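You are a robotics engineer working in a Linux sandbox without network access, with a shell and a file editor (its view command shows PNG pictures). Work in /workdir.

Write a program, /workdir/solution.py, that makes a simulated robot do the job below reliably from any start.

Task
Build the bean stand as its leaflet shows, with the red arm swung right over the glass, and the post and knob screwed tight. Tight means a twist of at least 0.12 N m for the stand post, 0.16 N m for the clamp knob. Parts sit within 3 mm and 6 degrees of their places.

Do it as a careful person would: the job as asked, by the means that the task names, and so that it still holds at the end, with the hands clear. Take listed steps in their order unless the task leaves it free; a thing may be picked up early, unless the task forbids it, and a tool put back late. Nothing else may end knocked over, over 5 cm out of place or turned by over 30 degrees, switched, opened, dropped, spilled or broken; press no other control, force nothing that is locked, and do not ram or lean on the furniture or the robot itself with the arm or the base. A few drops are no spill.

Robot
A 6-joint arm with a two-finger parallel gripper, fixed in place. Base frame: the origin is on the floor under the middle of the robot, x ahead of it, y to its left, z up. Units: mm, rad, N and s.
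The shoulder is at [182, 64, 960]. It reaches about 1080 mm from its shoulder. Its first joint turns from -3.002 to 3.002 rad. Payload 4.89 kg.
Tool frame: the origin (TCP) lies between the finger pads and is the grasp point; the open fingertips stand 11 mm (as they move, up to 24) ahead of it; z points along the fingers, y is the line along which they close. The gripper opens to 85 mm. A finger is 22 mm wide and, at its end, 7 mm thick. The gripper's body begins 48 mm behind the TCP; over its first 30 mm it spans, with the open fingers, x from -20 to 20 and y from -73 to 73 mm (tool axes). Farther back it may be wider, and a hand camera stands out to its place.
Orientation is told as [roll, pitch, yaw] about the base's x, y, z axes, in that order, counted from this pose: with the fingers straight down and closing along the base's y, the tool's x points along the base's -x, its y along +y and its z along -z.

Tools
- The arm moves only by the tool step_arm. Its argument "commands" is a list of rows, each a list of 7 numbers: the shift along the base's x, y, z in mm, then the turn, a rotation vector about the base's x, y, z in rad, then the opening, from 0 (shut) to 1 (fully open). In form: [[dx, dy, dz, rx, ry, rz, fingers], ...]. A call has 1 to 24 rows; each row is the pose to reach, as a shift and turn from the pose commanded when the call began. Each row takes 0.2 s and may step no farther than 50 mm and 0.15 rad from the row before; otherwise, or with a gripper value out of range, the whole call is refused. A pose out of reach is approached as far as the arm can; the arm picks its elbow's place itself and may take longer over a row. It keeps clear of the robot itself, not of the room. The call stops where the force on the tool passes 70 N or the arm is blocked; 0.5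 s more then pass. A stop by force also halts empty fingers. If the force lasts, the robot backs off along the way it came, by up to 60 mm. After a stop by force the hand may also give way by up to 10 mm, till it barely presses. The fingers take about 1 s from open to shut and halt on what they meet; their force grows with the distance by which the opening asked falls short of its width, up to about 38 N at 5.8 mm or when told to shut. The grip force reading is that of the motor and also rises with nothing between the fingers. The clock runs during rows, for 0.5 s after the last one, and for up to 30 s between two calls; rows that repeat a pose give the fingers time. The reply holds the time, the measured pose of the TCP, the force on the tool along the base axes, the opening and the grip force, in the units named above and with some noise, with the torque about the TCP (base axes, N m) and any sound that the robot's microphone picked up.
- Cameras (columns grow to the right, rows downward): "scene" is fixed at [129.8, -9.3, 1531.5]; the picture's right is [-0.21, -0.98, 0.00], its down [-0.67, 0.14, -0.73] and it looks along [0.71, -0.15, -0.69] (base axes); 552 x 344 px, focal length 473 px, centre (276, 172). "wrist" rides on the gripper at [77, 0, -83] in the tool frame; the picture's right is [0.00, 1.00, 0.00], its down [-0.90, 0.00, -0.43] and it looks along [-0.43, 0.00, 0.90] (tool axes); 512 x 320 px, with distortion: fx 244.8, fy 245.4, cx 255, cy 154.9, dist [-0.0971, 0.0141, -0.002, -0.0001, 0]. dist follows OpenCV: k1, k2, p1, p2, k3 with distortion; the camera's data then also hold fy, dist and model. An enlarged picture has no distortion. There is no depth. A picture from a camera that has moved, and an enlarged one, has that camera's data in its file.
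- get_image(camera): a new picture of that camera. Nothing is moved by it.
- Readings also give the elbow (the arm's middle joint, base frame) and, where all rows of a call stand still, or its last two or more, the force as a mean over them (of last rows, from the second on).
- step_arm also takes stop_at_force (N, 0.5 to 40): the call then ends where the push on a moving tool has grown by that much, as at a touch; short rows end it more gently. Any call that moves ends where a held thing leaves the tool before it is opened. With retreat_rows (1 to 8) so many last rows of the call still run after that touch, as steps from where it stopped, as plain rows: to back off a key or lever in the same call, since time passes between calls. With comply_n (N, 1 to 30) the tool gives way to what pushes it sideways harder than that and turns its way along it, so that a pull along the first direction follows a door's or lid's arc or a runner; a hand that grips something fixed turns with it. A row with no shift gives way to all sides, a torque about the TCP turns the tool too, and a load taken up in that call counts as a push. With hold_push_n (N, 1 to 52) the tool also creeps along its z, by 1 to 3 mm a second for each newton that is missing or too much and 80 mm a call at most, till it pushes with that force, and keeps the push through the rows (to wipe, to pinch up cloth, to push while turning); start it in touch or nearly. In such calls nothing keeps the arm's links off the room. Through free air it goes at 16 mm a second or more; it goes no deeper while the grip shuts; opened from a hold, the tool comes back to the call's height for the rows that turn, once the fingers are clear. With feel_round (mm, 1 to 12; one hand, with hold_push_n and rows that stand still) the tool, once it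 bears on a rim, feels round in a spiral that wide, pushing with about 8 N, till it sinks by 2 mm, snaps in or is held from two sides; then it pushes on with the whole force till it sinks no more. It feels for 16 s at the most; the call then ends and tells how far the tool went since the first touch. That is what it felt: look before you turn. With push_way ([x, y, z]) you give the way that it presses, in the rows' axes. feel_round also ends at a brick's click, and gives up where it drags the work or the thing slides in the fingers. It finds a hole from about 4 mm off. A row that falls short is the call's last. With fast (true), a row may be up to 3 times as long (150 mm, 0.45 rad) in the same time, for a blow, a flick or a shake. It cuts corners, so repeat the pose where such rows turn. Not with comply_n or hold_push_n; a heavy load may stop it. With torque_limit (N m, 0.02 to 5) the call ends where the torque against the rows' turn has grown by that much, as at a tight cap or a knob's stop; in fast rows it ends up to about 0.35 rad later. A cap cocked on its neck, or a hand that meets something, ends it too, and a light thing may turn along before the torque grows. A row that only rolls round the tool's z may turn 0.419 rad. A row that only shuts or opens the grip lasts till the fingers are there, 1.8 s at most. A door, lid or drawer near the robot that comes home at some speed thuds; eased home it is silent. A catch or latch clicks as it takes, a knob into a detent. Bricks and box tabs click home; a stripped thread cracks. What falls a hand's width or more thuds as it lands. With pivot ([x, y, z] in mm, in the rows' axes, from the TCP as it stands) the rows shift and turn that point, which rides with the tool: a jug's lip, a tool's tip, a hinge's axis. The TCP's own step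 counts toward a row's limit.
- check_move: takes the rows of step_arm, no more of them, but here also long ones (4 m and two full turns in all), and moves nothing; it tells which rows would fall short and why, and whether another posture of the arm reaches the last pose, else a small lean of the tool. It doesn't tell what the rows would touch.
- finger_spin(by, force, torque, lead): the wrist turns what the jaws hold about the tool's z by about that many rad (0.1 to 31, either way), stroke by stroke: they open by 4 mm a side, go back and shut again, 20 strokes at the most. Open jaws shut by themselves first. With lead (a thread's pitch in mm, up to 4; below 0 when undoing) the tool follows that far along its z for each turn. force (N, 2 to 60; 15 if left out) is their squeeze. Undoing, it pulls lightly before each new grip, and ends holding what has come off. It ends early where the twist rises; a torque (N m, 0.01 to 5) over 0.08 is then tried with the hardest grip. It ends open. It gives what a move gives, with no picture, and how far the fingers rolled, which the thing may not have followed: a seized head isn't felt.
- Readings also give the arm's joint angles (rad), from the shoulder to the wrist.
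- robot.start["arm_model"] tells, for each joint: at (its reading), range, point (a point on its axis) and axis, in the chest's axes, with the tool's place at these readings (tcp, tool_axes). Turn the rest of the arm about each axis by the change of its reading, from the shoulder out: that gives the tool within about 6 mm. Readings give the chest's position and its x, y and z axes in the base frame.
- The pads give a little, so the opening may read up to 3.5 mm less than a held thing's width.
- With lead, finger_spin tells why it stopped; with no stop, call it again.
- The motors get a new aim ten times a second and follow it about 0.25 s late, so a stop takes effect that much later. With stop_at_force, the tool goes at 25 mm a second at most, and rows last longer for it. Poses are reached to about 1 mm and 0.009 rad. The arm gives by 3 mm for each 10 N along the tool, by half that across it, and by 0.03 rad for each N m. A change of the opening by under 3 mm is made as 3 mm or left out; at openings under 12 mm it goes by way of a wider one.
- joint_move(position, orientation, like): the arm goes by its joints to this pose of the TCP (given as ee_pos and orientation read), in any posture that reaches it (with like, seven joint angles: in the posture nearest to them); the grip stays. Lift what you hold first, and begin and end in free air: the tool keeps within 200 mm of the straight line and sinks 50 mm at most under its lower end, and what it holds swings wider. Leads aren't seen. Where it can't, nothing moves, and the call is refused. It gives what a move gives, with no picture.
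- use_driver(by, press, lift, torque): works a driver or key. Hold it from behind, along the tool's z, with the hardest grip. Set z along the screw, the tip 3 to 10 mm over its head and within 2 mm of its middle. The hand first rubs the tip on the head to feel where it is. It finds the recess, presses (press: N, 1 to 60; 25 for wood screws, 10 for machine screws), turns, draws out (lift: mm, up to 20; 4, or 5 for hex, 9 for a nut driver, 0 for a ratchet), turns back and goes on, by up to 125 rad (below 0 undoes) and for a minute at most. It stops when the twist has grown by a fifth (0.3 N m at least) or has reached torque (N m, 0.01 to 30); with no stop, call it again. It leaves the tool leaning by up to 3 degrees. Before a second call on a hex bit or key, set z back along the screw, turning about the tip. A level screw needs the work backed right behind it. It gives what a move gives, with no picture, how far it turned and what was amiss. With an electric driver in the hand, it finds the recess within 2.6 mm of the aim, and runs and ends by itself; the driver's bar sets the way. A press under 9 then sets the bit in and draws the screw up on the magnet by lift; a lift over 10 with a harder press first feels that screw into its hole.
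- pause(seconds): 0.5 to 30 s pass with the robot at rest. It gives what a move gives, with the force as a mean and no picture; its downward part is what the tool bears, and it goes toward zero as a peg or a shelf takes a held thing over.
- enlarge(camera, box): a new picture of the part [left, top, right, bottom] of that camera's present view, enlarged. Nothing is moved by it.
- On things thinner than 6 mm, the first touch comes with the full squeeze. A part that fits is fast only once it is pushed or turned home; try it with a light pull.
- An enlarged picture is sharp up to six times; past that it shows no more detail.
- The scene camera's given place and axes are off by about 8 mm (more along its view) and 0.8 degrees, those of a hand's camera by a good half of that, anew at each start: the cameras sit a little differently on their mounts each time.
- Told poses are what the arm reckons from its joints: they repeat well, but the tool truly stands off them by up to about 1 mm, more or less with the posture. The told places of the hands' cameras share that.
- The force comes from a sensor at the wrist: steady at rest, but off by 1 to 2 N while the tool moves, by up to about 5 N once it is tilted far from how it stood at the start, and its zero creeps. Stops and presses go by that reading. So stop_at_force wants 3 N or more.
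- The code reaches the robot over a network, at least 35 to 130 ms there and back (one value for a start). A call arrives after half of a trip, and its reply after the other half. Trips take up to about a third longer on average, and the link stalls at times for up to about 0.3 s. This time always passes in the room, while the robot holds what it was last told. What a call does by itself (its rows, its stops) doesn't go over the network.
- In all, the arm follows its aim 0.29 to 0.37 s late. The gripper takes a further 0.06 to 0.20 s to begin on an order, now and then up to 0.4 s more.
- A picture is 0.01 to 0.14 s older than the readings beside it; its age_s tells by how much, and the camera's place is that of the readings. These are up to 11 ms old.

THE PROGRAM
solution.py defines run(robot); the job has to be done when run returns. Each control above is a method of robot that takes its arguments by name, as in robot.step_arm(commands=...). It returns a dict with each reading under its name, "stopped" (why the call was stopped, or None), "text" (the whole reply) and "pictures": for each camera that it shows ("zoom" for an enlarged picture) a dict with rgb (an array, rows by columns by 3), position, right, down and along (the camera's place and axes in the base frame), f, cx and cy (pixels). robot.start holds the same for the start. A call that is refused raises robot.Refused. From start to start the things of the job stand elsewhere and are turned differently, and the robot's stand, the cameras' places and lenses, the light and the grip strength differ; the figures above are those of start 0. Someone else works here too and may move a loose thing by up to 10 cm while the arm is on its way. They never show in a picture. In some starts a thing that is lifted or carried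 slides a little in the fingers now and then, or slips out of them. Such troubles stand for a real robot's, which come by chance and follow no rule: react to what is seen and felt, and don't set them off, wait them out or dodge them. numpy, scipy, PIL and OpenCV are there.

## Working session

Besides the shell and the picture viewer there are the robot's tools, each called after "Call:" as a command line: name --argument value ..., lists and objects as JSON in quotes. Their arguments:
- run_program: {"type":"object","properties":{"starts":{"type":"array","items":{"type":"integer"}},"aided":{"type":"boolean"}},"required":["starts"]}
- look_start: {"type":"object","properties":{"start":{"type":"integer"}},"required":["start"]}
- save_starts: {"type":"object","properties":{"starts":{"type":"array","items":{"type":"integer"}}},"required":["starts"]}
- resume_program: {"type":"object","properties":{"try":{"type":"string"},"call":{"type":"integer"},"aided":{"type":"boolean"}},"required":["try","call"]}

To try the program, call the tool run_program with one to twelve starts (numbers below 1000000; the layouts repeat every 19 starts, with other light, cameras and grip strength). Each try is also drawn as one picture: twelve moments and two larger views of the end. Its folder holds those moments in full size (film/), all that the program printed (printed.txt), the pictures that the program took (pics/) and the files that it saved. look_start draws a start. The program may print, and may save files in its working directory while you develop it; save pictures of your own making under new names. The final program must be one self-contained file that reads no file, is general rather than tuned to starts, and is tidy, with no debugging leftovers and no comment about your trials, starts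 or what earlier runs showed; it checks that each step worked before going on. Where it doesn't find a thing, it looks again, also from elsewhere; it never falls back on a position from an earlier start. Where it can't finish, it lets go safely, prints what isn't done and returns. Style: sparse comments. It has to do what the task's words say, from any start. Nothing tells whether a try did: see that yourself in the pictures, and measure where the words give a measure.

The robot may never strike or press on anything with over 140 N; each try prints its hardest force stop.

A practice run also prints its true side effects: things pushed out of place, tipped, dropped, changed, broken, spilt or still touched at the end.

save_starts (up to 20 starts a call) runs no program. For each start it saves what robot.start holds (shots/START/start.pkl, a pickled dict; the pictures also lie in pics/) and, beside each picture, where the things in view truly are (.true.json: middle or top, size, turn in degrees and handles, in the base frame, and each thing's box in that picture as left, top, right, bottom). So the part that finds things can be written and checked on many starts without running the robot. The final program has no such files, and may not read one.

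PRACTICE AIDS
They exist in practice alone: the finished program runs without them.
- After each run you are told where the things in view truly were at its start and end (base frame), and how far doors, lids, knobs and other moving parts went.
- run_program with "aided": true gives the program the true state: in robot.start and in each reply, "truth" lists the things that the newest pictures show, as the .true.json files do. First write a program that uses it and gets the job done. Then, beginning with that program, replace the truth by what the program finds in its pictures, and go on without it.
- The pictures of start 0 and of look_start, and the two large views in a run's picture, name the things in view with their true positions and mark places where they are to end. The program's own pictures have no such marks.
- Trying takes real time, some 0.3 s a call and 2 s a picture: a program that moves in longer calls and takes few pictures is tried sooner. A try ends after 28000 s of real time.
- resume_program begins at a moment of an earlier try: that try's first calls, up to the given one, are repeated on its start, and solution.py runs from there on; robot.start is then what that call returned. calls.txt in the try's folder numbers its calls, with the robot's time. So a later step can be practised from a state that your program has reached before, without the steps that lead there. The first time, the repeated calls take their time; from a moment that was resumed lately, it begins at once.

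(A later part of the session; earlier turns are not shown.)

```bash
cd /workdir; cat dev/p7_job.py
```

```text
# ---------------------------------------------------------------- the job

@dataclass
class Grasp:
    width: float  # between the pads
    tips: float  # height of the fingertips over the part's foot
    depth: float  # from the fingertips to the middle of the contact
    x: float = 0.0  # along the part
    shut: float = 0.0  # the opening asked for


@dataclass
class Seat:
    on: str  # the part that takes it
    x: float  # where along that part
    height: float  # of its foot over that part's foot, when home
    entry: float  # how far above home it first meets anything
    turns: float = 0.0  # of its thread


GRASPS = {
    "cradle": Grasp(58, 8.5, 8), "glass": Grasp(57, 47, 18, shut=52), "post": Grasp(12, 82, 18),
    "sleeve": Grasp(21.5, 8, 11), "arm": Grasp(14, 3.5, 5, x=50), "knob": Grasp(35.7, 5, 7),
    "hopper": Grasp(56, 58, 13), "rod": Grasp(12, 76, 14), "cover": Grasp(23.5, 12.5, 5.5),
}
POST_BY_ITS_BODY = Grasp(20, 63.5, 4)
ARM_BY_ITS_RING = Grasp(38, 2, 6, x=SPAN)
ARM_BY_ITS_HUB = Grasp(26, 6, 8)
FALLEN_GRASPS = {
    "cradle": [Grasp(58, 14, 6)], "glass": [Grasp(53.5, 42, 8, shut=47)], "sleeve": [Grasp(21.5, 19, 5)],
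    "post": [Grasp(20, 50, 6), Grasp(20, 24, 6), Grasp(12, 88, 5)], "knob": [Grasp(35.7, 14, 4)],
    "hopper": [Grasp(56, 67, 10)], "rod": [Grasp(12, 60, 6), Grasp(12, 36, 6), Grasp(12, 86, 6)],
    "cover": [Grasp(23.5, 18, 3)],
}
SLANTS = (0, 0.25, 0.5, 0.65, 0.8, 0.95, -0.3, -0.6)  # of the hand, toward the top of a fallen part

# In the leaflet's order.
SEATS = {
    "cradle": Seat("base", SPAN, 14.2, 5), "glass": Seat("cradle", 0, 4.2, 20),
    "post": Seat("base", 0, 14.3, 9.5, turns=3), "sleeve": Seat("post", 0, 71.2, 61),
    "arm": Seat("post", 0, 101.2, 31), "knob": Seat("post", 0, 122.8, 9.5, turns=6),
    "hopper": Seat("arm", SPAN, -16.0, 30), "rod": Seat("hopper", 0, 22.0, 12), "cover": Seat("hopper", 0, 78.8, 49),
}
THREAD_PITCH = 1.25
SNUG, FIRM = 0.11, 0.25
TIGHT = {"post": 0.12, "knob": 0.16}
ATTEMPTS = 5


def in_hand(grasp, tilt, flip=False):
    """A part's frame in the tool's, when it is taken upright with the tool tilted so."""
    height = grasp.tips + grasp.depth * np.cos(tilt) + 8 * abs(np.sin(tilt))
    axes = tool_frame([0, 0, 0, 0, tilt]).axes.T @ spin(UP * np.pi * flip)
    contact = np.array([0, 0, tip_reach(grasp.width) - grasp.depth])
    return Frame(contact - axes @ [grasp.x, 0, height], axes)


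def hold_tilt(hold):
    """The tool's tilt when the part that it holds so is upright."""
    axis = FINGERS_DOWN @ hold.axes[:, 2]
    return -np.arctan2(axis[0], axis[2])


def pose_for(hold, foot, yaw, lean=0.0):
    """The pose that has a held part's foot at that point: upright, or leaning toward the fingers' level."""
    tilt = hold_tilt(hold)
    pose = np.array([0, 0, 0, yaw, tilt - np.sign(tilt) * lean])
    pose[:3] = foot - tool_frame(pose).outer(hold.at)
    return pose


def cheapest(options):
    """Of options that begin with their cost, the cheapest one that is possible at all; or None."""
    return min((option for option in options if option[0] < np.inf), key=lambda option: option[0], default=None)


class Job(Scene):
    def __init__(self, robot):
        super().__init__(robot)
        self.grasp = None
        self.free_spots = None
        self.blocked = []
        self.retrying = False

    # ---- planning

    def home(self, name):
        """The frame at which a part is to end."""
        seat = SEATS[name]
        under = self.frames[seat.on]
        foot = under.outer([seat.x, 0, seat.height])
        return upright(foot, self.frames["base"].yaw) if name == "arm" else Frame(foot, under.axes)

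    def is_home(self, name):
        """Whether the part is on its seat, be it still at the start of its thread."""
        frame, home = self.frames[name], self.home(name)
        return (name != self.held and stands(frame) and apart(frame.at, home.at) < 4
                and -4 < frame.at[2] - home.at[2] < 2.5 + SEATS[name].turns * THREAD_PITCH)

    def mouth(self, name):
        """Where the part's foot first meets anything on its way home."""
        if name == "cover":
            return self.frames["rod"].outer(UP * SHAPES["rod"].height)
        return self.home(name).outer(UP * SEATS[name].entry)

    def hover(self, name):
        """How far above home the part is clear of all that it goes into."""
        return 75.0 if name == "rod" else SEATS[name].entry + 15

    def look_height(self, name):
        return SHAPES[name].height - GRASPS[name].tips + 45

    def pose_cost(self, relief, poses, points, rise):
        """The cost of having the hand at these poses and that far above: low with room and reach to spare."""
        spare = min(self.linkage.spare(pose + [0, 0, up, 0, 0]) for pose in poses for up in (0, rise))
        room = min(relief.clearance(tool_frame(pose).outer(points)) for pose in poses) if spare >= 0 else -1
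        if room < 0:
            return np.inf
        tool = tool_frame(poses[0])
        tried = sum(apart(tool.at, old.at) < 20 and abs(tool.axes[:, 1] @ old.axes[:, 1]) > 0.85
                    for old in self.blocked)
        return 60 / (room + 2) + 40 / (spare + 4) + 0.5 * abs(poses[0][3] - self.linkage.bearing(poses[0])) + 12 * tried

    def choose_yaw(self, relief, hold, foot, opening, rise, yaws=None, sweep=(0.0,), sight=None, lean=0.0):
        """The best yaw for having a part, held so, at that foot: its cost and itself."""
        points = hand_points(opening)
        bearing = self.linkage.bearing(foot)
        best = (np.inf, None)
        for yaw in bearing + (np.arange(-22, 23) * 0.13 if yaws is None else wrap(np.array(yaws) - bearing)):
            poses = [pose_for(hold, foot, yaw + turn, lean) for turn in sweep]
            cost = self.pose_cost(relief, poses, points, rise)
            if cost < best[0] and sight is not None:
                eye = tool_frame(poses[0] + [0, 0, rise, 0, 0]).outer(LENS_AT)
                cost += 3 * (relief.rise(np.linspace(sight, eye, 30)[8:]) > 15)
            if cost < best[0]:
                best = (cost, yaw)
        return best

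    def choose_place(self, name, hold):
        """The cost and the yaw of putting a part, held so, in its seat."""
        seat, home = SEATS[name], self.home(name)
        if abs(hold_tilt(hold)) > (0.06 if seat.turns else 0.85):
            return np.inf, None
        yaws = [home.yaw - (tool_frame(pose_for(hold, home.at, 0.0)) @ hold).yaw] if name == "arm" else None
        sweep = (0.0, -0.9, -1.8, -2.6) if seat.turns else (0.0,)
        in_line = [other for other in self.done if apart(self.frames[other].at, home.at) < 15]
        relief = self.relief([name, "base", *in_line])
        return self.choose_yaw(relief, hold, home.at, GRASPS[name].width + 14, self.hover(name), yaws, sweep)

    def choose_spot(self, name, hold, width, lean):
        """The cost and the pose of putting a held part down on the bench, leaning by no more than it did."""
        shape, relief, options = SHAPES[name], self.relief([name]), []
        hold = hold @ Frame(shape.middle * [1, 1, 0])
        spread = circle(shape.length / 2 if not shape.round or lean > 0.3 else shape.bodies[0].radius, 3)
        spread = np.vstack([spread * [k, k, 1] for k in (0.3, 0.65, 1)])
        rated = [(relief.rise(spot + spread) + 0.02 * abs(apart(spot, self.linkage.pivot) - 680), spot)
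                 for spot in self.free_spots]
        spots = []
        for _, spot in sorted(rated, key=lambda option: option[0]):
            if (len(spots) < 5 and relief.clearance(spot + spread * [0.8, 0.8, 1]) >= 3
                    and all(apart(spot, other) > 50 for other in spots)):
                spots.append(spot)
        for rest in sorted([Frame(np.zeros(3))] + shape.falls, key=leaning):
            resting = leaning(rest)
            if options or resting > lean + 0.1:
                break
            for spot in spots:
                inward = self.linkage.bearing(spot) + np.pi
                foot = spot + UP * rest.at[2] + heading(inward) * rest.at[0]
                yaws = inward + np.pi * (hold_tilt(hold) > 0) + np.arange(-3, 4) * 0.2 if resting else None
                cost, yaw = self.choose_yaw(relief, hold, foot, min(width + 18, FULL_OPENING), 80, yaws, lean=resting)
                if yaw is not None:
                    options.append((cost + 40 * resting, pose_for(hold, foot, yaw, resting)))
        return cheapest(options) or (np.inf, None)

    def choose_grasp(self, name, grasp, play, onward=None):
        """The hold and the yaw for taking a standing part. onward: the cost of what follows, for a hold."""
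        frame, relief = self.frames[name], self.relief([name])
        best = (np.inf, None, None)
        for tilt in (0.0, 0.15, -0.15, 0.3, -0.3, 0.42, -0.42, 0.52, 0.62, 0.72):
            for flip in (False, True) if name == "arm" else (False,):
                cost = 12 * abs(tilt) + 2 * flip
                if cost + 5 > best[0]:
                    continue
                hold = in_hand(grasp, tilt, flip)
                yaws = [frame.yaw - np.pi * flip] if name == "arm" else None
                taking, yaw = self.choose_yaw(relief, hold, frame.at, min(grasp.width + play, FULL_OPENING),
                                              self.look_height(name), yaws, sight=frame.at + UP * SHAPES[name].height)
                if yaw is not None:
                    cost += taking + (onward(hold) if onward else 0)
                    best = min(best, (cost, hold, yaw), key=lambda choice: choice[0])
        if best[1] is None:
            raise NoWay(f"no way to take the {name}")
        return best[1:]

    def choose_fallen_grasp(self, name, play):
        """The grasp, hold and pose for taking a part that is not upright, slantwise, so that it can be raised."""
        shape, frames, relief = SHAPES[name], [self.frames[name]], self.relief([name])
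        lean, floor, options = leaning(frames[0]), frames[0].outer(shape.skin)[:, 2].min(), []
        if name == "sleeve":
            frames.append(frames[0] @ Frame(UP * shape.height, FINGERS_DOWN))
        for frame, grasp in product(frames, FALLEN_GRASPS.get(name, [])):
            contact, points = frame.outer(UP * grasp.tips), hand_points(min(grasp.width + play, FULL_OPENING))
            bearing = self.linkage.bearing(contact)
            towards = [np.arctan2(frame.axes[1, 2], frame.axes[0, 2])] if lean < 2.9 else np.arange(6) * np.pi / 3
            for toward, side, slant in combinations(towards, [1, -1], SLANTS):
                depth = min(grasp.depth, (contact[2] - floor - 2 - 11 * abs(np.sin(slant))) / np.cos(slant))
                pose = np.array([0, 0, 0, bearing + wrap(toward + np.pi * (side < 0) - bearing), side * slant])
                pose[:3] = contact - tool_frame(pose).outer(UP * (tip_reach(grasp.width) - depth))
                cost = self.pose_cost(relief, [pose], points, 70) + max(-depth, 0)
                if cost < np.inf:
                    hold = tool_frame(pose).inverse() @ frame
                    options.append((cost + self.choose_spot(name, hold, grasp.width, lean)[0], grasp, hold, pose))
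        if not cheapest(options):
            raise NoWay(f"no way to take the fallen {name}")
        return cheapest(options)[1:]

    def vantage(self, name, pose, mouth):
        """A pose near the given one from which the held part hides little of this one about its mouth."""
        shape, frame, relief, options = SHAPES[name], self.frames[name], self.relief(), []
        for back, side in [(45, 0), (30, 0), (30, 35), (30, -35), (0, 50), (0, -50), (-25, 55), (-25, -55), (0, 0)]:
            shifted = pose + [*(heading(pose[3]) * back + heading(pose[3] + np.pi / 2) * side), 0, 0]
            shifted[2] += max(relief.rise(tool_frame(shifted).outer(self.carried())) - 10, 0)
            if self.linkage.spare(shifted) >= 0:
                tool = tool_frame(shifted)
                points = outline(self.expected_view(tool), shape, frame, self.screens(name, frame, tool))[0]
                seen = np.sum(np.linalg.norm(frame.outer(points) - mouth, axis=1) < 40)
                options.append((-seen * (1 - abs(side) / 500 - (shifted[2] - pose[2]) / 300), shifted))
        if not options:
            raise Trouble(f"no way to look at the {name}")
        return cheapest(options)[1]

    # ---- taking and putting down

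    def measure_hold(self):
        """Sees how the held part, which is about upright, sits in the fingers."""
        shape, reach = SHAPES[self.held], tip_reach(self.grasp.width)
        tool = self.hand.measured
        frame = tool @ self.hold
        play = max(frame.at[2] + shape.height - tool.outer(UP * reach)[2], 3.0)
        picture = self.close_up(shape, frame, 7.0, -UP * play)
        tool = picture.tool
        contact = Frame(tool.outer(UP * (reach - self.grasp.depth)), spin(UP * self.hand.pose[3]))
        slides = combinations(np.arange(-3, 3.1), 0, -np.arange(-3, play + 1), 0, np.arange(-8, 9) * 0.025, 0)
        costs = np.minimum(np.abs(slides), 12) @ [0.01, 0, 0.004, 0, 0.6, 0]
        frame = search(picture, shape, tool @ self.hold, slides, 1.0, pivot=contact, costs=costs)
        frame, share, _ = fit_part([picture], shape, frame, [1, 0.4, 1, 0.004, 0.02, 0.004], axes=tool.axes)
        hold = tool.inverse() @ frame
        note("hold", self.held, picture, shape, frame, share, (), hold.at - self.hold.at, np.degrees(Rotation.from_matrix(hold.axes @ self.hold.axes.T).as_rotvec()))
        if share < 0.25:
            raise Trouble(f"the {self.held} is not seen in the fingers")
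        self.hold = hold

    def come_down(self, name, goal):
        if not self.hand.go(goal, stop_at_force=6):
            self.blocked.append(tool_frame(goal))
            raise Trouble(f"the fingers met something on the way down to the {name}")

    def straddle(self, name, hold, yaw, opening):
        """Comes down round a standing part with open fingers, looking at it on the way."""
        hand, before = self.hand, self.frames[name]
        hand.grip(opening)
        above = np.array([0, 0, self.look_height(name), 0, 0])
        self.travel(pose_for(hold, before.at, yaw) + above)
        frame = self.measure(name, 6.0, lifts=np.arange(-6, 7, 2) if name == "hopper" else 0)
        if name not in self.done and not self.retrying:
            self.check_neighbours()
        goal = pose_for(hold, frame.at, yaw + wrap(frame.yaw - before.yaw) * (name == "arm"))
        hand.go(goal + above, goal + above - [0, 0, 35, 0, 0])
        self.come_down(name, goal)
        if name not in self.done and apart(self.measure(name, 3.0).at, frame.at) > 2.5:
            raise Trouble(f"the {name} has moved")

    def close_on(self, name, grasp, hold):
        self.hand.grip(grasp.shut)
        log("gripped", name, self.hand.measured.inner(self.frames[name].at) - hold.at, self.hand.opening, self.hand.reading["gripper_force"], self.hand.pose[3:])
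        if abs(self.hand.opening - grasp.width + 0.8) > 3:
< truncated lines 279-291 >
...sp(name, grasp, play, onward)
                self.straddle(name, hold, yaw, grasp.width + play)
                return self.close_on(name, grasp, hold)
        raise NoWay(f"no way to take the {name}")

    def pick_fallen(self, name, play):
        grasp, hold, goal = self.choose_fallen_grasp(name, play)
        self.hand.grip(grasp.width + play)
        self.travel(goal + [0, 0, 70, 0, 0])
        self.come_down(name, goal)
        self.close_on(name, grasp, hold)

    def pick(self, name):
        """Takes a part with the fingers opened wide, or narrowly if room is short. Returns whether there was a way."""
        for play in (22, 10):
            with suppress(NoWay):
                (self.pick_standing if stands(self.frames[name]) else self.pick_fallen)(name, play)
                return True
        return False

    def pick_neighbour(self, name):
        """Takes a loose part that is in the way of this one. Returns whether there was one to take."""
        skin = cKDTree(self.frames[name].outer(SHAPES[name].skin))
        gaps = {other: skin.query(self.frames[other].outer(SHAPES[other].spots))[0].min()
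                for other in SEATS if other not in (name, *self.done)}
        return any(self.pick(other) for other in sorted(gaps, key=gaps.get) if gaps[other] < 35)

    def set_down(self):
        """Puts the held part on a free spot of the bench, upright if there is a way."""
        hand, name, width = self.hand, self.held, self.grasp.width
        goal = self.choose_spot(name, self.hold, width, leaning(hand.measured @ self.hold))[1]
        if goal is None:
            raise Trouble(f"no room to put the {name} down")
        self.travel(goal + [0, 0, 50, 0, 0])
        planned = tool_frame(goal) @ self.hold
        if stands(planned):
            with suppress(Trouble):
                self.measure_hold()
            goal = pose_for(self.hold, planned.at, goal[3])
            hand.go(goal + [0, 0, 50, 0, 0])
        hand.go(goal - [0, 0, 4, 0, 0], step=5, stop_at_force=4)
        frame = hand.measured @ self.hold
        log("set down", name, frame.at - planned.at, np.degrees(np.arccos(min(frame.axes[2, 2], 1))), goal[3:])
        self.frames[name], self.held = Frame(np.array([*frame.at[:2], planned.at[2]]), planned.axes), None
        if stands(planned):
            self.frames[name] = upright(self.frames[name].at, frame.yaw)
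        hand.grip(width + 18)
        hand.climb(hand.pose[2] + 80)
        if not stands(planned):
            seen, frame = self.look_closely(name, self.frames[name])
            if seen < 0.28:
                raise Trouble(f"the {name} did not stay where it was put")
            self.frames[name] = frame

    def fetch(self, name):
        """Takes a part such that it can be put in, if need be by way of a better place on the bench."""
        for _ in range(6):
            if not (self.held or self.pick(name) or self.pick_neighbour(name)):
                raise NoWay(f"no way to take the {name}")
            if self.grasp is GRASPS[name] and self.choose_place(name, self.hold)[1] is not None:
                return
            self.set_down()
        raise Trouble(f"no way to hold the {name} for putting it in")

    # ---- putting in

    def bring(self, name):
        """Brings the held part to just over its seat. Returns the yaw to put it in with."""
        hand, seat = self.hand, SEATS[name]
        yaw = self.choose_place(name, self.hold)[1]
        guide = "rod" if name == "cover" else seat.on
        over = pose_for(self.hold, self.home(name).at + UP * self.hover(name), yaw)
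        self.travel(self.vantage(guide, over, self.mouth(name)))
        for other in dict.fromkeys(["base"] * (name == "arm") + [seat.on, guide]):
            self.measure(other)
        self.measure_hold()
        if self.choose_place(name, self.hold)[1] is None:
            raise Trouble(f"the {name} has slid too far in the fingers")
        if name == "arm":
            yaw += wrap(self.home(name).yaw - (tool_frame(pose_for(self.hold, UP, yaw)) @ self.hold).yaw)
        goal = pose_for(self.hold, self.mouth(name) + UP * 4, yaw)
        above = [*goal[:2], max(hand.pose[2], goal[2]), *goal[3:]]
        hand.go(hand.raised(above[2] - hand.pose[2]), above, *[goal] * (name != "rod"), step=20)
        self.measure_hold()
        log("over seat", name, (hand.measured @ self.hold).at - self.mouth(name), goal[3:])
        return yaw

    def insert(self, name):
        hand, seat = self.hand, SEATS[name]
        yaw = self.bring(name)
        home, mouth = self.home(name), self.mouth(name)
        hand.go(pose_for(self.hold, mouth + UP * 3, yaw), step=5, stop_at_force=6)
        way = unit(home.at - mouth)
        for attempt in range(4):
            depth = (home.at - (hand.measured @ self.hold).at) @ way + 4
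            if attempt % 2 == 0:
                hand.go(hand.pose + [*(way * depth), 0, 0], step=5, stop_at_force=8, comply_n=1.5)
            else:
                hand.follow([hand.pose] * 4, hold_push_n=8, feel_round=1.5 + attempt, push_way=[*map(float, way)])
            hand.adopt()
            short = (hand.measured @ self.hold).at - home.at
            log("inserted", name, attempt, short, hand.reading["contact_force"])
            if short[2] < seat.turns * THREAD_PITCH + 3.5:
                break
        else:
            raise Trouble(f"the {name} did not go in")
        self.frames[name], self.held = home, None
        if seat.turns:
            self.run_down(2 * np.pi * seat.turns - 1.8)
            if name == "knob":
                self.twist(SNUG)
        hand.grip(GRASPS[name].width + 14)
        hand.go(hand.raised(self.look_height(name) - 15 + 25 * (name in ("sleeve", "cover"))), step=20)
        self.measure(name, 3.0, seated=True)
        log("placed", name, (frame := self.frames[name]).at - home.at, np.degrees(frame.axes[:2, 2]), np.degrees(wrap(frame.yaw - home.yaw)), self.frames["base"].inner(frame.at), true_yaws(self.robot))

    def fit(self, name):
        if not self.is_home(name):
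            self.fetch(name)
            self.insert(name)
        if not self.is_home(name):
            raise Trouble(f"the {name} does not sit in its place")
        self.done.append(name)

    # ---- screwing

    def run_down(self, angle):
        """Spins the part between the fingers down the free length of its thread."""
        while angle > 0.3:
            reading = self.robot.finger_spin(by=min(angle, 15.6), force=25, torque=0.08, lead=THREAD_PITCH)
            self.hand.reading = reading
            self.hand.adopt()
            log(reading["text"].splitlines()[-2:], self.hand.pose)
            if "stopped" in reading["text"]:
                return
            angle -= max(float(reading["fingers rolled"]), 0.5)

    def felt_twist(self, pauses=2):
        readings = [self.hand.reading] + [self.robot.pause(seconds=0.5) for _ in range(pauses)]
        return float(np.mean([reading["moment"][2] for reading in readings]))

    def twist(self, torque, enough=np.inf, snug=False):
        """Turns what stands between the open fingers, step by step, until it resists with that torque.

        Where the fingers slip first, a twist that passes enough again and again will do.
        """
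        hand, opening, felt = self.hand, self.hand.opening, [0.0]
        first = self.linkage.bearing(hand.pose) + 1.6
        advance = -np.array([0, 0, THREAD_PITCH / (2 * np.pi), 1, 0])
        for _ in range(3):
            hand.go([*hand.pose[:3], first, 0.0])
            rest = self.felt_twist(5)
            hand.grip(0)
            while hand.pose[3] > first - 3.2:
                hand.go(hand.pose + advance * (0.07 if snug or max(felt) > 0.09 else 0.22))
                felt.append(self.felt_twist() - rest)
                if felt[-1] > torque or sum(value > enough for value in felt) > 3:
                    log("  twist", np.array(felt[-14:]), len(felt), hand.reading["contact_force"])
                    hand.grip(opening)
                    return
            log("  twist on", np.array(felt[-14:]), hand.reading["contact_force"])
            hand.grip(opening)
        raise Trouble("the thread does not come tight")

    def tighten(self, name):
        grasp = POST_BY_ITS_BODY if name == "post" else GRASPS[name]
        hold = in_hand(grasp, 0.0)
        self.straddle(name, hold, self.choose_place(name, hold)[1], grasp.width + 14)
        gap = self.frames[name].at[2] - self.home(name).at[2]
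        if gap > 2:
            self.run_down(2 * np.pi * gap / THREAD_PITCH)
            self.hand.grip(grasp.width + 14)
        self.twist(FIRM, 1.2 * TIGHT[name], snug=name == "knob" and gap <= 2)
        self.hand.go(self.hand.raised(self.look_height(name)), step=20)
        log("tightened", name, true_yaws(self.robot))
        self.frames[name] = self.home(name)
        self.measure("base")
        gap = self.measure(name).at[2] - self.home(name).at[2]
        log("placed", name, self.frames[name].at - self.home(name).at)
        if gap > 2.5:
            raise Trouble(f"the {name} is not screwed right down")

    def swing_arm(self, lead=0.0):
        """Swings the arm over the glass, and by the lead beyond. Returns whether it had to be moved."""
        hand, more = self.hand, 0.0
        for attempt in range(4):
            hold, yaw = self.choose_grasp("arm", ARM_BY_ITS_RING, 18)
            self.travel(self.linkage.within_reach(
                pose_for(hold, self.frames["arm"].at, yaw) + [0, 0, self.look_height("arm") + 20, 0, 0]))
            self.measure("base")
            arm = upright(self.frames["arm"].at, self.frames["arm"].yaw)
            picture = self.close_up(SHAPES["arm"], arm, 25)
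            turns = combinations(0, 0, [-1, 0, 1], 0, [0, 0.025, 0.05], np.arange(-0.3, 0.3, 0.008))
            self.frames["arm"] = search(picture, SHAPES["arm"], arm, turns, 1.2, self.screens("arm", arm), arm)
            off = wrap(self.home("arm").yaw + lead - self.measure("arm", 1.5).yaw)
            log("arm off by", np.degrees(off), true_yaws(self.robot))
            if abs(off) < (0.007 + 0.002 * attempt if attempt else 0.011):
                return attempt > 0
            more += np.clip(off, -0.02, 0.02) * (attempt > 0)
            self.straddle("arm", hold, yaw + wrap(self.frames["arm"].yaw - arm.yaw), ARM_BY_ITS_RING.width + 14)
            hand.grip(0)
            off = wrap(self.home("arm").yaw + lead - self.frames["arm"].yaw)
            arc = [pose_for(hold, self.frames["arm"].at, hand.pose[3] + turn) for turn in np.linspace(0, off + more, 6)]
            hand.follow(arc + arc[-1:], stop_at_force=6)
            hand.grip(ARM_BY_ITS_RING.width + 14)
            self.frames["arm"] = moved(self.frames["arm"], np.array([0, 0, 0, 0, 0, off]))
        raise Trouble("the arm does not stay over the glass")

    def clamp_arm(self):
        """Tightens the knob with the arm over the glass. The knob drags the arm along a little."""
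        self.swing_arm(lead=0.01)
        for _ in range(4):
            self.tighten("knob")
            if not self.swing_arm():
                return
        raise Trouble("the arm does not stay over the glass")

    # ---- the whole

    def begin(self):
        self.hand.adopt()
        self.survey(rows=self.first_look())
        places = np.array([frame.at[:2] for frame in self.frames.values()])
        spots = combinations(*(np.arange(low, high, 20) for low, high in zip(places.min(0), places.max(0))), self.bench)
        self.free_spots = spots[Delaunay(places).find_simplex(spots[:, :2]) >= 0]

    def inspect(self):
        """Makes sure that the finished stand has its hopper over the glass."""
        for pose in self.viewpoints(self.frames["cover"].at - UP * 40)[:1]:
            self.travel(pose)
        seat = self.measure("base").outer([SPAN, 0, 0])
        off = apart(self.measure("cover").at, seat)
        log("inspected", off, self.frames["base"].inner(self.frames["cover"].at), true_yaws(self.robot))
        if off > 4:
            raise Trouble("the hopper is not over the glass")

    def recover(self, name, trouble):
        """Gets the hand clear after a trouble with that part, and looks anew at how things stand."""
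        hand, name = self.hand, self.held or name
        hand.adopt()
        if self.held and (isinstance(trouble, Dropped) or hand.opening < self.grasp.width - 4.5):
            over_seat = apart((hand.measured @ self.hold).at, self.home(name).at) < 20
            self.frames[name] = self.home(name) if over_seat else upright([*hand.pose[:2], self.bench])
            self.held = None
        if not self.held:
            hand.grip(max(hand.opening, GRASPS[name].width) + 14)
        hand.climb(self.survey_height)
        if not self.held:
            hand.grip(FULL_OPENING)
        self.survey([name] * (name not in (self.held, *self.done)))

    def persist(self, name, step):
        """Does a step with that part, and begins it anew after each trouble."""
        trouble = None
        for attempt in range(ATTEMPTS):
            self.retrying = attempt > 0
            try:
                if trouble and name:
                    self.recover(name, trouble)
                if self.held and attempt > 1:
                    self.set_down()
                return step()
            except (Trouble, ValueError, self.robot.Refused) as error:
                trouble = error
                print(f"Trouble: {trouble}.")
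                log("RETRY", repr(trouble), self.hand.reading["t"], self.hand.pose, "" if isinstance(trouble, Trouble) else traceback.format_exc())
        raise Trouble(str(trouble))

    def withdraw(self):
        """Puts down whatever is held, and takes the hand away."""
        hand = self.hand
        hand.adopt()
        if self.held:
            with suppress(Trouble, ValueError, self.robot.Refused):
                hand.climb(self.survey_height)
                self.set_down()
        if self.held:
            with suppress(Dropped):
                hand.go(hand.raised(self.bench - hand.pose[2]), step=5, stop_at_force=4)
        hand.grip(hand.opening + 14)
        hand.climb(self.survey_height)


def run(robot):
    job = Job(robot)
    steps = [(None, "finding the parts", job.begin)]
    for name in SEATS:
        steps.append((name, f"fitting the {name}", partial(job.fit, name)))
        if name == "post":
            steps.append((name, "screwing the post tight", partial(job.tighten, name)))
        if name == "knob":
            steps.append((name, "clamping the arm over the glass", job.clamp_arm))
    steps.append(("cover", "checking the whole", job.inspect))
    try:
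        while steps:
            job.persist(steps[0][0], steps[0][2])
            steps.pop(0)
        print("The bean stand is built.")
    except Trouble as trouble:
        print(f"Stopped: {trouble}. Not done: {', '.join(words for _, words, _ in steps)}.")
    with suppress(Trouble, robot.Refused):
        job.withdraw()
```

```bash
cd /workdir; sed -n 272,295p dev/p7_job.py; cat dev/p5_motion.py
```

```text
        if name not in self.done and apart(self.measure(name, 3.0).at, frame.at) > 2.5:
            raise Trouble(f"the {name} has moved")

    def close_on(self, name, grasp, hold):
        self.hand.grip(grasp.shut)
        log("gripped", name, self.hand.measured.inner(self.frames[name].at) - hold.at, self.hand.opening, self.hand.reading["gripper_force"], self.hand.pose[3:])
        if abs(self.hand.opening - grasp.width + 0.8) > 3:
            raise Trouble(f"the fingers missed the {name}")
        self.held, self.hold, self.grasp = name, hold, grasp

    def pick_standing(self, name, play):
        """Takes a part such that it can be put in as it is held, or else such that it can be put down."""
        ways = []
        if SEATS[name].on in ("base", *self.done):
            ways.append((GRASPS[name], lambda hold: self.choose_place(name, hold)[0]))
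        for grasp in [GRASPS[name]] + [ARM_BY_ITS_HUB, ARM_BY_ITS_RING] * (name == "arm"):
            ways.append((grasp, lambda hold, width=grasp.width: self.choose_spot(name, hold, width, 0.0)[0]))
        for grasp, onward in ways:
            with suppress(NoWay):
                hold, yaw = self.choose_grasp(name, grasp, play, onward)
                self.straddle(name, hold, yaw, grasp.width + play)
                return self.close_on(name, grasp, hold)
        raise NoWay(f"no way to take the {name}")


# ---------------------------------------------------------------- the arm and the room

class Linkage:
    """The arm's reach, from its model."""

    def __init__(self, start):
        model = start["arm_model"]
        point = np.array(model["point"]) + start["chest position"]
        axis = np.array(model["axis"])
        tcp = np.array(model["tcp"]) + start["chest position"]

        def gap(i, j):
            return np.linalg.norm(np.cross(point[j] - point[i], axis[i]))

        self.pivot = np.array([*point[0][:2], point[1][2]])
        self.length = gap(1, 3) + gap(3, 4)
        self.sideways = (point[6] - point[0]) @ axis[1]
        self.wrist = abs((point[6] - point[4]) @ axis[5])
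        self.hand = abs((tcp - point[5]) @ axis[6])
        self.roll_limit = min(np.abs(model["range"][6]))

    def bearing(self, point):
        """The first joint's angle with the wrist over that point."""
        out = np.asarray(point)[:2] - self.pivot[:2]
        return np.arctan2(out[1], out[0]) - np.arcsin(min(self.sideways / np.hypot(*out), 1.0))

    def spare(self, pose):
        """The length left before the elbow is straight; below zero the pose is not to be had."""
        tool = tool_frame(pose)
        centre = tool.outer([0, 0, -self.hand])
        bearing = self.bearing(centre)
        across = heading(bearing + np.pi / 2)
        link = unit(np.cross(across, tool.axes[:, 2]))
        out = centre + self.wrist * link - self.pivot
        stretch = np.linalg.norm(out - (out @ across) * across)
        roll = np.arctan2(np.cross(across, tool.axes[:, 1]) @ tool.axes[:, 2], across @ tool.axes[:, 1])
        roll = bearing - pose[3] + wrap(roll - bearing + pose[3])
        if abs(roll) > self.roll_limit - 0.1 or stretch < 0.4 * self.length:
            return -1.0
        return self.length - 3.0 - stretch

    def drawn_in(self, pose, by):
        return pose - [*(unit(pose[:2] - self.pivot[:2]) * by), 0, 0, 0]

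    def within_reach(self, pose):
        """The pose, drawn in toward the robot as far as the reach demands."""
        for _ in range(4):
            spare = self.spare(pose)
            if spare >= 0:
                break
            pose = self.drawn_in(pose, 0.5 - 1.1 * spare)
        return pose


def hand_points(opening):
    """Points on the outside of the gripper, its camera and the wrist, in tool axes."""
    half, tip = opening / 2, tip_reach(opening)
    boxes = [(-20, 20, 0, 72, -100, -60), (-20, 20, 0, 45, -60, -48),
             (-20, 20, half, min(half + 42, 75), -60, tip - 55), (-16, 16, half, half + 31, tip - 55, tip - 38),
             (-11, 11, half, half + 14, tip - 38, tip - 7), (-11, 11, half, half + 7, tip - 7, tip),
             (64, 104, 0, 23, -122, -85), (38, 64, 0, 15, -130, -108), (-58, -34, 0, 19, -125, -84)]
    points = [circle(radius, z) for radius, z in ((38, -100), (40, -140), (42, -180), (60, -200), (60, -290))]
    for box in boxes:
        ticks = [np.linspace(a, b, int((b - a) / 9) + 2) for a, b in np.reshape(box, (3, 2))]
        block = np.stack(np.meshgrid(*ticks, indexing="ij"), -1)
        outer = np.ones(block.shape[:3], bool)
        outer[1:-1, 1:-1, :-1] = False
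        points += [block[outer], block[outer] * [1, -1, 1]]
    return np.vstack(points)


class Relief:
    """The height of whatever stands on the bench, grown by several margins."""

    CELL, CORNER, CELLS = 2.0, np.array([100.0, -800.0]), (600, 800)
    MARGINS = (0, 3, 6, 10, 15, 22)

    def __init__(self, tops, bench):
        self.bench = bench
        height = np.full(self.CELLS, -1e3, np.float32)
        np.maximum.at(height, self.cells(tops), tops[:, 2])
        self.grown = []
        for margin in self.MARGINS:
            size = 2 * int(np.ceil(margin / self.CELL)) + 3
            disc = cv2.getStructuringElement(cv2.MORPH_ELLIPSE, (size, size))
            self.grown.append(np.maximum(cv2.dilate(height, disc) + 0.7 * margin, bench + 1))

    def cells(self, points):
        index = np.round((points[:, :2] - self.CORNER) / self.CELL).astype(int)
        return tuple(np.clip(index, 0, np.array(self.CELLS) - 1).T)

    def clearance(self, points):
        """The widest margin that all the points keep; below zero, they would strike something."""
        cells = self.cells(points)
        room = -1
        for margin, grown in zip(self.MARGINS, self.grown):
            if np.any(points[:, 2] < grown[cells]):
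                break
            room = margin
        return room

    def rise(self, points):
        """How far the points have to be raised to keep the widest margin."""
        return float(np.max(np.maximum(self.grown[-1][self.cells(points)], self.bench + 12) - points[:, 2]))


class Hand:
    """Moves the tool through absolute poses, and keeps track of the pose that was commanded."""

    def __init__(self, robot):
        self.robot, self.linkage = robot, Linkage(robot.start)
        self.reading = robot.start
        self.order = self.opening / FULL_OPENING
        self.pose = np.zeros(5)
        self.adopt()

    @property
    def opening(self):
        return min(float(self.reading["grip_width"]), FULL_OPENING)

    @property
    def measured(self):
        turn = Rotation.from_euler("xyz", self.reading["orientation"]).as_matrix()
        return Frame(np.array(self.reading["ee_pos"], float), turn @ FINGERS_DOWN)

    def adopt(self):
        """Takes the measured pose for the commanded one."""
        self.aim = self.measured
        _, tilt, yaw = self.reading["orientation"]
        joints = self.reading["joint angles"]
        near = joints[0] - joints[-1]
        self.pose = np.array([*self.aim.at, near + wrap(yaw - near), tilt])

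    def follow(self, poses, **options):
        """Runs through the poses, one to a row. Returns whether the last was reached unhindered."""
        for first in range(0, len(poses), 22):
            part = poses[first:first + 22]
            rows = []
            for pose in part:
                frame = tool_frame(pose)
                turn = Rotation.from_matrix(frame.axes @ self.aim.axes.T).as_rotvec()
                rows.append([*map(float, frame.at - self.aim.at), *map(float, turn), float(self.order)])
            self.reading = self.robot.step_arm(commands=rows, **options)
            self.pose, self.aim = np.array(part[-1]), tool_frame(part[-1])
            text = self.reading["text"]
            if self.reading["stopped"] or "stopped in row" in text or "out of reach" in text:
                self.adopt()
                if "left the tool" in text:
                    raise Dropped("the part slipped out of the fingers")
                return False
        return True

    def line(self, start, end, step, turn=0.125):
        """Poses from start to end, eased at both ends and at most step mm and turn rad apart."""
        way = np.asarray(end, float) - start
        rows = max(np.linalg.norm(way[:3]) / step, np.hypot(*way[3:]) / turn)
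        count = int(np.ceil(rows + 1.5)) if rows > 1 else 1
        pace = np.minimum(np.minimum(np.arange(1, count + 1), np.arange(count, 0, -1)) / 2, 1.0)
        pace = pace if pace.sum() >= rows else np.ones(count)
        return list(start + np.outer(np.cumsum(pace) / pace.sum(), way))

    def go(self, *stops, step=40.0, **options):
        poses = [self.pose]
        for stop in stops:
            if not np.allclose(poses[-1], stop, atol=1e-3):
                poses += self.line(poses[-1], stop, step)
        return self.follow(poses[1:] + poses[-1:], **options)

    def raised(self, height):
        return self.pose + [0, 0, height, 0, 0]

    def climb(self, height):
        """Goes straight up to that height, as far as the reach lets it."""
        top = self.raised(max(height - self.pose[2], 0))
        self.follow([self.linkage.within_reach(pose) for pose in self.line(self.pose, top, 25.0)])

    def grip(self, opening):
        self.order = float(np.clip(opening / FULL_OPENING, 0, 1))
        self.follow([self.pose] * 3)
```

```bash
cd /workdir; cat dev/p6_scene.py
```

```text
# ---------------------------------------------------------------- what stands where

PLAINEST_FIRST = ("base", "hopper", "cradle", "cover", "arm", "knob", "sleeve", "rod", "glass", "post")
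SURE = 0.5  # the share of a part's edges that leaves no doubt of it
FOOT_HEIGHTS = {"hopper": [0.0, 6.0], "rod": [24.0, 0.0], "post": [3.0]}  # of the parts that may stand in the rack


def standing_rests(name):
    return [Frame(UP * height) for height in FOOT_HEIGHTS.get(name, [0.0])]


def all_rests(name):
    """A sleeve on its head is as good as one on its foot."""
    return standing_rests(name) + [rest for rest in SHAPES[name].falls if name != "sleeve" or rest.axes[2, 2] > -0.9]


def leans(shape, frame):
    """The frame as it would be with the part propped up on something, from any side."""
    middle, floor = Frame(frame.outer(shape.middle)), frame.outer(shape.spots)[:, 2].min()
    for side, angle in combinations(np.arange(8) * np.pi / 4, [0.2, 0.4]):
        propped = middle @ Frame(np.zeros(3), spin(heading(side) * angle)) @ middle.inverse() @ frame
        yield Frame(propped.at + UP * max(floor - propped.outer(shape.spots)[:, 2].min() - 2, 0), propped.axes)


class Scene:
    """What is known of the bench and the parts, and the ways to look at them and to get past them."""

    def __init__(self, robot):
        self.robot, self.hand, self.mount = robot, Hand(robot), Mount()
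        self.linkage = self.hand.linkage
        self.survey_height = self.linkage.pivot[2] + 120
        self.bench = self.white = None
        self.frames = {}
        self.fixtures = np.empty((0, 3))
        self.held, self.hold = None, None
        self.done = []
        self.first_views = []

    def skins(self, without=()):
        return np.vstack([np.empty((0, 3))] + [frame.outer(SHAPES[name].skin) for name, frame in self.frames.items()
                                               if name not in (self.held, *without)])

    # ---- moving

    def relief(self, without=(), astray=False):
        """astray: each loose part also counts wherever someone may have moved it."""
        tops = [self.fixtures, self.skins(without)]
        for name, frame in self.frames.items():
            if astray and name not in ("base", "post", "rod", self.held, *self.done):
                top = frame.outer(SHAPES[name].skin)[:, 2].max()
                tops += [circle(r, top, 2 * r) + frame.at * [1, 1, 0] for r in (40, 70, 100)]
        return Relief(np.vstack(tops), self.bench)

    def carried(self, slid=False):
        """Points on the hand and on what it holds, in tool axes. slid: also where that may have slid to."""
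        points = [hand_points(self.hand.opening)]
        if self.held:
            part = self.hold.outer(SHAPES[self.held].skin[::9])
            slack = np.clip(tip_reach(self.hand.opening) - part[:, 2].min() - 10, 0, 40)
            points += [part, part + UP * slack] if slid else [part]
        return np.vstack(points)

    def route(self, start, goal, step):
        """Poses that lead to the goal over everything on the way, but no higher than that needs."""
        smeared, relief = self.relief(astray=True), self.relief()
        slid, points = self.carried(slid=True), self.carried()
        best = (np.inf, None)
        for tuck in (0, 50, 110, 180):
            level = self.bench
            for _ in range(6):
                ends = [np.array([*pose[:2], max(pose[2], level), *pose[3:]]) for pose in (start, goal)]
                corners = [start, ends[0], *(self.linkage.drawn_in(end, tuck) for end in ends if tuck), ends[1], goal]
                legs = [[self.linkage.within_reach(pose) for pose in self.hand.line(a, b, 12.0, 0.07)]
                        for a, b in zip(corners[:-1], corners[1:])]
                across = [pose for leg in [legs[0][-1:], *legs[1:-1]] for pose in leg]
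                rises = np.array([smeared.rise(tool_frame(pose).outer(slid)) for pose in across])
                if rises.max() < 1:
                    break
                level = max(pose[2] + rise for pose, rise in zip(across, rises) if rise >= 1)
            else:
                continue
            bent = [pose for leg, end in ((legs[0], start), (legs[-1], goal)) for pose in leg if apart(pose, end) > 2]
            cost = max(level - min(start[2], goal[2]), 0) + 0.6 * tuck
            if cost < best[0] and all(relief.clearance(tool_frame(pose).outer(points)) > 0 for pose in bent):
                best = (cost, corners)
            if best[0] < 0.6 * tuck + 90:
                break
        if best[1] is None:
            raise Trouble("no way within reach")
        return [self.linkage.within_reach(pose) for a, b in zip(best[1][:-1], best[1][1:])
                if not np.allclose(a, b, atol=0.01) for pose in self.hand.line(a, b, step)] + [goal] * 2

    def travel(self, goal):
        if not self.hand.follow(self.route(self.hand.pose, goal, 32.0 if self.held else 42.0)):
            raise Trouble("the arm was stopped on its way")
        if np.linalg.norm(self.hand.measured.at - goal[:3]) > 1.0:
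            self.hand.adopt()
            self.hand.go(goal)

    # ---- looking

    def view(self):
        blocks = hand_blocks(self.hand.opening)
        if self.held:
            points = self.hold.outer(SHAPES[self.held].skin)
            blocks.append((points.min(0) - 3, points.max(0) + 3))
        return Picture(self.robot.get_image(camera="wrist")["pictures"]["wrist"], self.mount, blocks)

    def expected_view(self, tool):
        """The picture's geometry with the tool at that frame."""
        lens = tool @ Frame(LENS_AT, LENS_AXES.T)
        data = dict(self.robot.start["pictures"]["wrist"], position=lens.at, right=lens.axes[:, 0],
                    down=lens.axes[:, 1], along=lens.axes[:, 2])
        return Picture(data, self.mount, hand_blocks(self.hand.opening))

    def close_up(self, shape, frame, margin=5.0, shift=0.0):
        """An enlarged picture of a part, with room for it to have shifted so."""
        whole = self.expected_view(self.hand.measured)
        points = frame.outer(outline(whole, shape, frame)[0])
        if len(points) < 12:
            raise Trouble("the part is out of view")
        uv = np.clip(whole.pixels(np.vstack([points, points + shift])), 0, whole.size)
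        half = (uv.max(0) - uv.min(0)) / 2 + margin * whole.scale(points.mean(0)) + 2
        half = whole.size / 2 * np.clip((2 * half / whole.size).max(), 1 / 6, 0.98)
        middle = np.clip((uv.max(0) + uv.min(0)) / 2, half + 1, whole.size - half - 1)
        box = [int(v) for v in (*(middle - half), *(middle + half))]
        return Picture(self.robot.enlarge(camera="wrist", box=box)["pictures"]["zoom"], self.mount, whole.blocks)

    def screens(self, name, frame, tool=None):
        """The other parts that may hide some of this one."""
        near = [(SHAPES[other], where) for other, where in self.frames.items()
                if other not in (name, self.held) and not SHAPES[other].clear and apart(where.at, frame.at) < 200]
        if self.held and tool:
            near.append((SHAPES[self.held], tool @ self.hold))
        return near

    def note_frame(self, name, frame):
        if name == "base":
            for other in self.done:
                self.frames[other] = frame @ self.frames["base"].inverse() @ self.frames[other]
        self.frames[name] = frame

    def measure(self, name, slide=4.0, seated=False, lifts=0):
        """Fits a part that is about where it is thought to be in an enlarged picture, and notes its frame."""
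        shape, frame = SHAPES[name], self.frames[name]
        picture = self.close_up(shape, frame, slide + 3)
        others = self.screens(name, frame, picture.tool)
        frame = slide_onto(picture, shape, frame, slide, others, lifts)
        seated = seated or name in self.done
        lean = 0.03 if seated and name in ("arm", "hopper", "rod", "cover") else 0.0
        turn = 0.0 if shape.round and stands(frame) else 0.03
        doubt = [2, 2, 1.5 if seated else 0.3, lean, lean, turn]
        frame, share, _ = fit_part([picture], shape, frame, doubt, others=others)
        note("measure", name, picture, shape, frame, share, others, np.degrees(frame.axes[:2, 2]), frame.at - self.frames[name].at)
        if share < 0.3:
            raise Trouble(f"the {name} is not where it was expected")
        self.note_frame(name, frame)
        return frame

    def viewpoints(self, point):
        """Poses from which the camera looks down on that point from near by, best first."""
        relief, points, found = self.relief(), self.carried(), []
        for turn in np.arange(-7, 8) * 0.4:
            pose = np.array([*point + UP * 110, self.linkage.bearing(point) + turn, 0.0])
            pose = self.linkage.within_reach(pose)
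            pose[2] += max(relief.rise(tool_frame(pose).outer(points)), 0)
            pose = self.linkage.within_reach(pose)
            tool = tool_frame(pose)
            view = self.expected_view(tool)
            if self.linkage.spare(pose) >= 0 and relief.clearance(tool.outer(points)) >= 10 and view.shows(point):
                hidden = relief.clearance(np.linspace(point, view.lens.at, 30)[9:]) < 0
                found.append((np.linalg.norm(view.lens.at - point) + 150 * hidden + 10 * abs(turn), pose))
        return [pose for _, pose in sorted(found, key=lambda option: option[0])]

    def check_neighbours(self):
        """Makes sure that the loose parts in view still stand where they stood."""
        picture, relief = self.view(), Relief(self.fixtures, self.bench)
        for name, frame in self.frames.items():
            shape = SHAPES[name]
            sight = np.linspace(frame.outer(shape.middle), picture.lens.at, 30)[3:]
            in_view = picture.shows(frame.outer(shape.spots)).mean() >= 0.8 and relief.clearance(sight) >= 0
            if name in (*self.done, "post") or not in_view:
                continue
            others = self.screens(name, frame)
            if len(outline(picture, shape, frame, others)[0]) > 0.7 * len(outline(picture, shape, frame)[0]):
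                score = judge([picture], shape, frame, self.white, others)[0]
                log("  neighbour", name, score)
                if score < 0.15:
                    raise Trouble(f"the {name} is not where it was")

    # ---- surveying

    def view_from(self, radius, azimuth):
        at = self.linkage.pivot + radius * heading(azimuth)
        pose = self.linkage.within_reach(np.array([*at[:2], self.survey_height, azimuth, 0.0]))
        if not self.hand.go(pose, step=32.0 if self.held else 45.0):
            raise Trouble("the arm was stopped while looking round")
        return self.view()

    def fan(self, spread):
        """Two rows of pictures, from arcs so near the robot that nothing can be in the way."""
        self.hand.climb(self.survey_height)
        return [[self.view_from(radius, azimuth)
                 for azimuth in way * np.linspace(-spread, spread, int(spread * (radius - 77) / 42) + 2)]
                for radius, way in ((440, 1), (600, -1))]

    def views_toward(self, places):
        """Rows of pictures from just short of these places."""
        rows, visited = [], []
        for place in sorted(places, key=self.linkage.bearing):
            if all(apart(place, other) > 130 for other in visited):
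                visited.append(place)
                out = place - self.linkage.pivot
                radius, azimuth = max(np.hypot(*out[:2]) - 160, 440), np.arctan2(out[1], out[0])
                rows.append([self.view_from(radius, azimuth + side / radius) for side in (-75, 0, 75)])
        return rows

    def overview(self, pictures):
        return Overview(pictures, self.bench, self.white, self.linkage.pivot[:2] + [300, -600],
                        self.linkage.pivot[:2] + [1080, 650])

    def rated(self, name, frames, pictures):
        """The frames, fitted to the pictures and each with its score, best first."""
        found = [judge(pictures, SHAPES[name], frame, self.white, self.screens(name, frame)) for frame in frames]
        return sorted(found, key=lambda option: -option[0])

    def proposals(self, name, overview, rests):
        taken = cKDTree(self.skins([name, *self.done * (name == "base")]))
        frames = [frame for rest in rests for frame in overview.likely_frames(SHAPES[name], rest, taken, 5)]
        if name == "base" and self.done:
            frames = [frame for frame in frames if abs(wrap(frame.yaw - self.frames[name].yaw)) < 1.5]
        return frames

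    def find(self, names, pictures):
        """Notes where these parts stand. Returns those that were not found."""
        overview, missing = None, []
        for name in sorted(names, key=PLAINEST_FIRST.index):
            options = self.rated(name, [self.frames[name]] if name in self.frames else [], pictures)
            if not options or options[0][0] < 0.55:
                overview = overview or self.overview(pictures)
                options += self.rated(name, self.proposals(name, overview, standing_rests(name)), pictures)
            score, frame = max(options, key=lambda option: option[0], default=(0.0, None))
            log("  find", name, np.sort([o[0] for o in options])[::-1][:4], frame and off_truth(name, frame))
            if score > 0.28:
                self.note_frame(name, frame)
            else:
                missing.append(name)
        return missing

    def over_base(self, name, point):
        return (name != "base" and "base" in self.frames
                and SHAPES["base"].bodies[-1].holds(self.frames["base"].inner(point) * [1, 1, 0] + UP))

    def possible_places(self, name, pictures):
        """Where and how a part may lie, on the bench or on the base: scores and frames, best first."""
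        overview, rests = self.overview(pictures), all_rests(name)
        on_base = self.proposals(name, overview, [Frame(UP * PLATE_TOP) @ rest for rest in rests])
        on_base = [frame for frame in on_base if self.over_base(name, frame.outer(SHAPES[name].middle))]
        return self.rated(name, self.proposals(name, overview, rests) + on_base, pictures)

    def relocate(self, name, pictures):
        """Finds a part however it lies, and makes sure of it from close by. Returns whether it was found."""
        middle, visited, sightings = SHAPES[name].middle, [], [(0.0, None)]
        changed = [picture.changed_since(old) for picture in pictures for old in self.first_views
                   if old is not picture and np.linalg.norm(old.told.at - picture.told.at) < 4]
        options = self.possible_places(name, pictures)
        options += self.rated(name, [self.frames[name]] if name in self.frames else [], pictures)
        if changed:
            options += [(3 * score, frame) for score, frame in self.possible_places(name, changed)]
        options.sort(key=lambda option: -option[0])
        log("  relocate", name, [(round(s, 2), f.outer(middle).round(), round(np.degrees(leaning(f)))) for s, f in options[:8]], true_middle(name))
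        for score, frame in options:
            if score < 0.1 or len(visited) == 8 or sightings[-1][0] > SURE:
                break
            if all(apart(frame.outer(middle), old) > 22 for old in visited):
                visited.append(frame.outer(middle))
                sightings.append(self.look_closely(name, frame))
        cover, frame = max(sightings, key=lambda sighting: sighting[0])
        found = cover > (0.28 if SHAPES[name].clear else 0.38)
        if found:
            self.note_frame(name, frame)
        return found

    def look_closely(self, name, guess):
        """How a part lies near a guessed frame, from two enlarged pictures: the share of it seen, and its frame."""
        shape, middle = SHAPES[name], guess.outer(SHAPES[name].middle)
        poses, pictures = self.viewpoints(middle), []
        for pose in poses[:1] + [pose for pose in poses if abs(wrap(pose[3] - poses[0][3])) > 1.1][:1]:
            self.travel(pose)
            pictures.append(self.close_up(shape, guess, 35))
        keep_close(self, name, [guess], pictures)
        frames = [guess]
        for level in [0.0] + [PLATE_TOP] * bool(self.over_base(name, middle)):
            for rest in all_rests(name):
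                frames += scour(pictures, shape, rest, np.array([*middle[:2], self.bench + level]), 30)
        fits = self.close_fits(name, frames, pictures)
        if fits and fits[0][0] < SURE:
            propped = [frame for _, rough in fits[:2] for frame in leans(shape, rough)]
            fits = sorted(fits + self.close_fits(name, propped, pictures), key=lambda fit: -fit[0])
        note("close", name, pictures[0], shape, fits[0][1], fits[0][0], (), np.degrees(leaning(fits[0][1]))) if fits else log("  nothing there")
        return fits[0] if fits else (0.0, None)

    def close_fits(self, name, frames, pictures):
        """The likeliest of these frames, fitted to the pictures, each with the share of it seen: best first."""
        shape, fits = SHAPES[name], []
        rough = [judge(pictures, shape, frame, self.white, self.screens(name, frame), lift=4.0) for frame in frames]
        for score, frame in sorted(rough, key=lambda option: -option[0])[:8]:
            lean = 0.0 if leaning(frame) < 0.01 else 0.05
            doubt = [2, 2, 2, lean, lean, lean if shape.round else 0.05]
            if score > 0.15:
                frame, _, matches = fit_part(pictures, shape, frame, doubt, others=self.screens(name, frame))
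                seen = np.concatenate([match.stretches_seen(frame) for match in matches])
                fits.append((seen.sum() / (len(seen) + 10), frame))
        return sorted(fits, key=lambda fit: -fit[0])

    def note_fixtures(self, rows):
        points = surfaces(rows, self.skins(), 4.5)
        points = points[(points[:, 2] > self.bench + 14) & (points[:, 2] < self.survey_height - 50)]
        points = points[cKDTree(points).query(points, 8)[0][:, -1] < 6]
        tall = points[points[:, 2] > self.bench + 110]
        self.fixtures = np.vstack([points, slope_beyond(tall)]) if len(tall) > 300 else points

    def calibrate_camera(self):
        """Looks at a few round parts from many sides to learn how the camera sits."""
        names = [name for name in ("cover", "cradle", "knob", "sleeve") if name in self.frames]
        if not names:
            raise Trouble("no part is in sight")
        relief, points, choices = self.relief(), hand_points(FULL_OPENING), []
        for name in names:
            target, poses = self.frames[name].at, []
            for yaw, tilt, distance in [(0, 0, 330), (0, -0.35, 260), (-1.5, 0, 230), (-1.5, 0.45, 330), (0, 0.45, 230),
                                        (0, 0, 170), (1.5, 0, 330), (1.5, 0.45, 230), (2.8, 0, 230), (2.8, 0.45, 330)]:
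                for more in (0, 60):
                    pose = np.array([0, 0, 0, self.linkage.bearing(target) + yaw, tilt])
                    pose[:3] = target - tool_frame(pose).outer(LENS_AT + (distance + more) * LENS_AXES[2])
                    eye = tool_frame(pose).outer(LENS_AT)
                    if (self.linkage.spare(pose) > 5 and relief.clearance(tool_frame(pose).outer(points)) >= 22
                            and relief.clearance(np.linspace(target, eye, 30)[8:]) > 0):
                        poses.append(pose)
                        break
            merit = len(poses) - apart(target, self.linkage.pivot) / 150 - 0.3 * names.index(name)
            choices.append((merit, name, poses))
        _, target, poses = max(choices)
        pictures = {name: [] for name in names}
        for pose in poses:
            self.travel(pose)
            whole = self.expected_view(self.hand.measured)
            seen = [name for name in names if whole.shows(self.frames[name].outer(circle(40, 15))).all()]
            for name in sorted(seen, key=lambda name: (name != target, len(pictures[name])))[:2]:
                pictures[name].append(self.close_up(SHAPES[name], self.frames[name], 28))
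        sightings = [(SHAPES[name], self.frames[name], pictures[name]) for name in names if len(pictures[name]) > 1]
        self.bench, scatter = calibrate(self.mount, sightings, self.bench)
        log("calibrated", self.mount.error[:3], np.degrees(self.mount.error[3:]), self.bench, scatter, [len(p) for n, _, p in sightings])
        if scatter > 0.3:
            raise Trouble("the camera could not be calibrated")

    def first_look(self):
        """Finds the bench and calibrates the camera. Returns the pictures taken."""
        self.frames, self.mount.error = {}, np.zeros(6)
        rows = self.fan(0.45)
        self.first_views = sum(rows, [])
        self.bench, self.white = bench_look(surfaces(rows, self.skins(), 0), self.first_views)
        log("bench", self.bench, self.white)
        self.find([name for name, shape in SHAPES.items() if shape.round], self.first_views)
        self.note_fixtures(rows)
        self.calibrate_camera()
        self.frames = {}
        self.travel(self.linkage.within_reach(np.array([*self.hand.pose[:2], self.survey_height, 0.0, 0.0])))
        return rows

    def survey(self, doubtful=(), rows=None):
        """Brings all up to date. The doubtful parts may have fallen, and are looked at from close by."""
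        for spread in (0.45, 0.85):
            rows = rows or self.fan(spread)
            loose = [name for name in SHAPES if name not in (self.held, *self.done, *doubtful)]
            missing = self.find(loose, sum(rows, []))
            rows += self.views_toward([frame.at for name, frame in self.frames.items()
                                       if name in (*doubtful, *missing) or name in loose
                                       and apart(frame.at, self.linkage.pivot) > 760])
            missing = self.find(loose, sum(rows, []))
            self.note_fixtures(rows)
            if doubtful or missing:
                doubtful = [name for name in (*doubtful, *missing) if not self.relocate(name, sum(rows, []))]
                self.note_fixtures(rows)
            if not doubtful:
                return
            rows = None
        raise Trouble(f"the {doubtful[0]} cannot be found")
```

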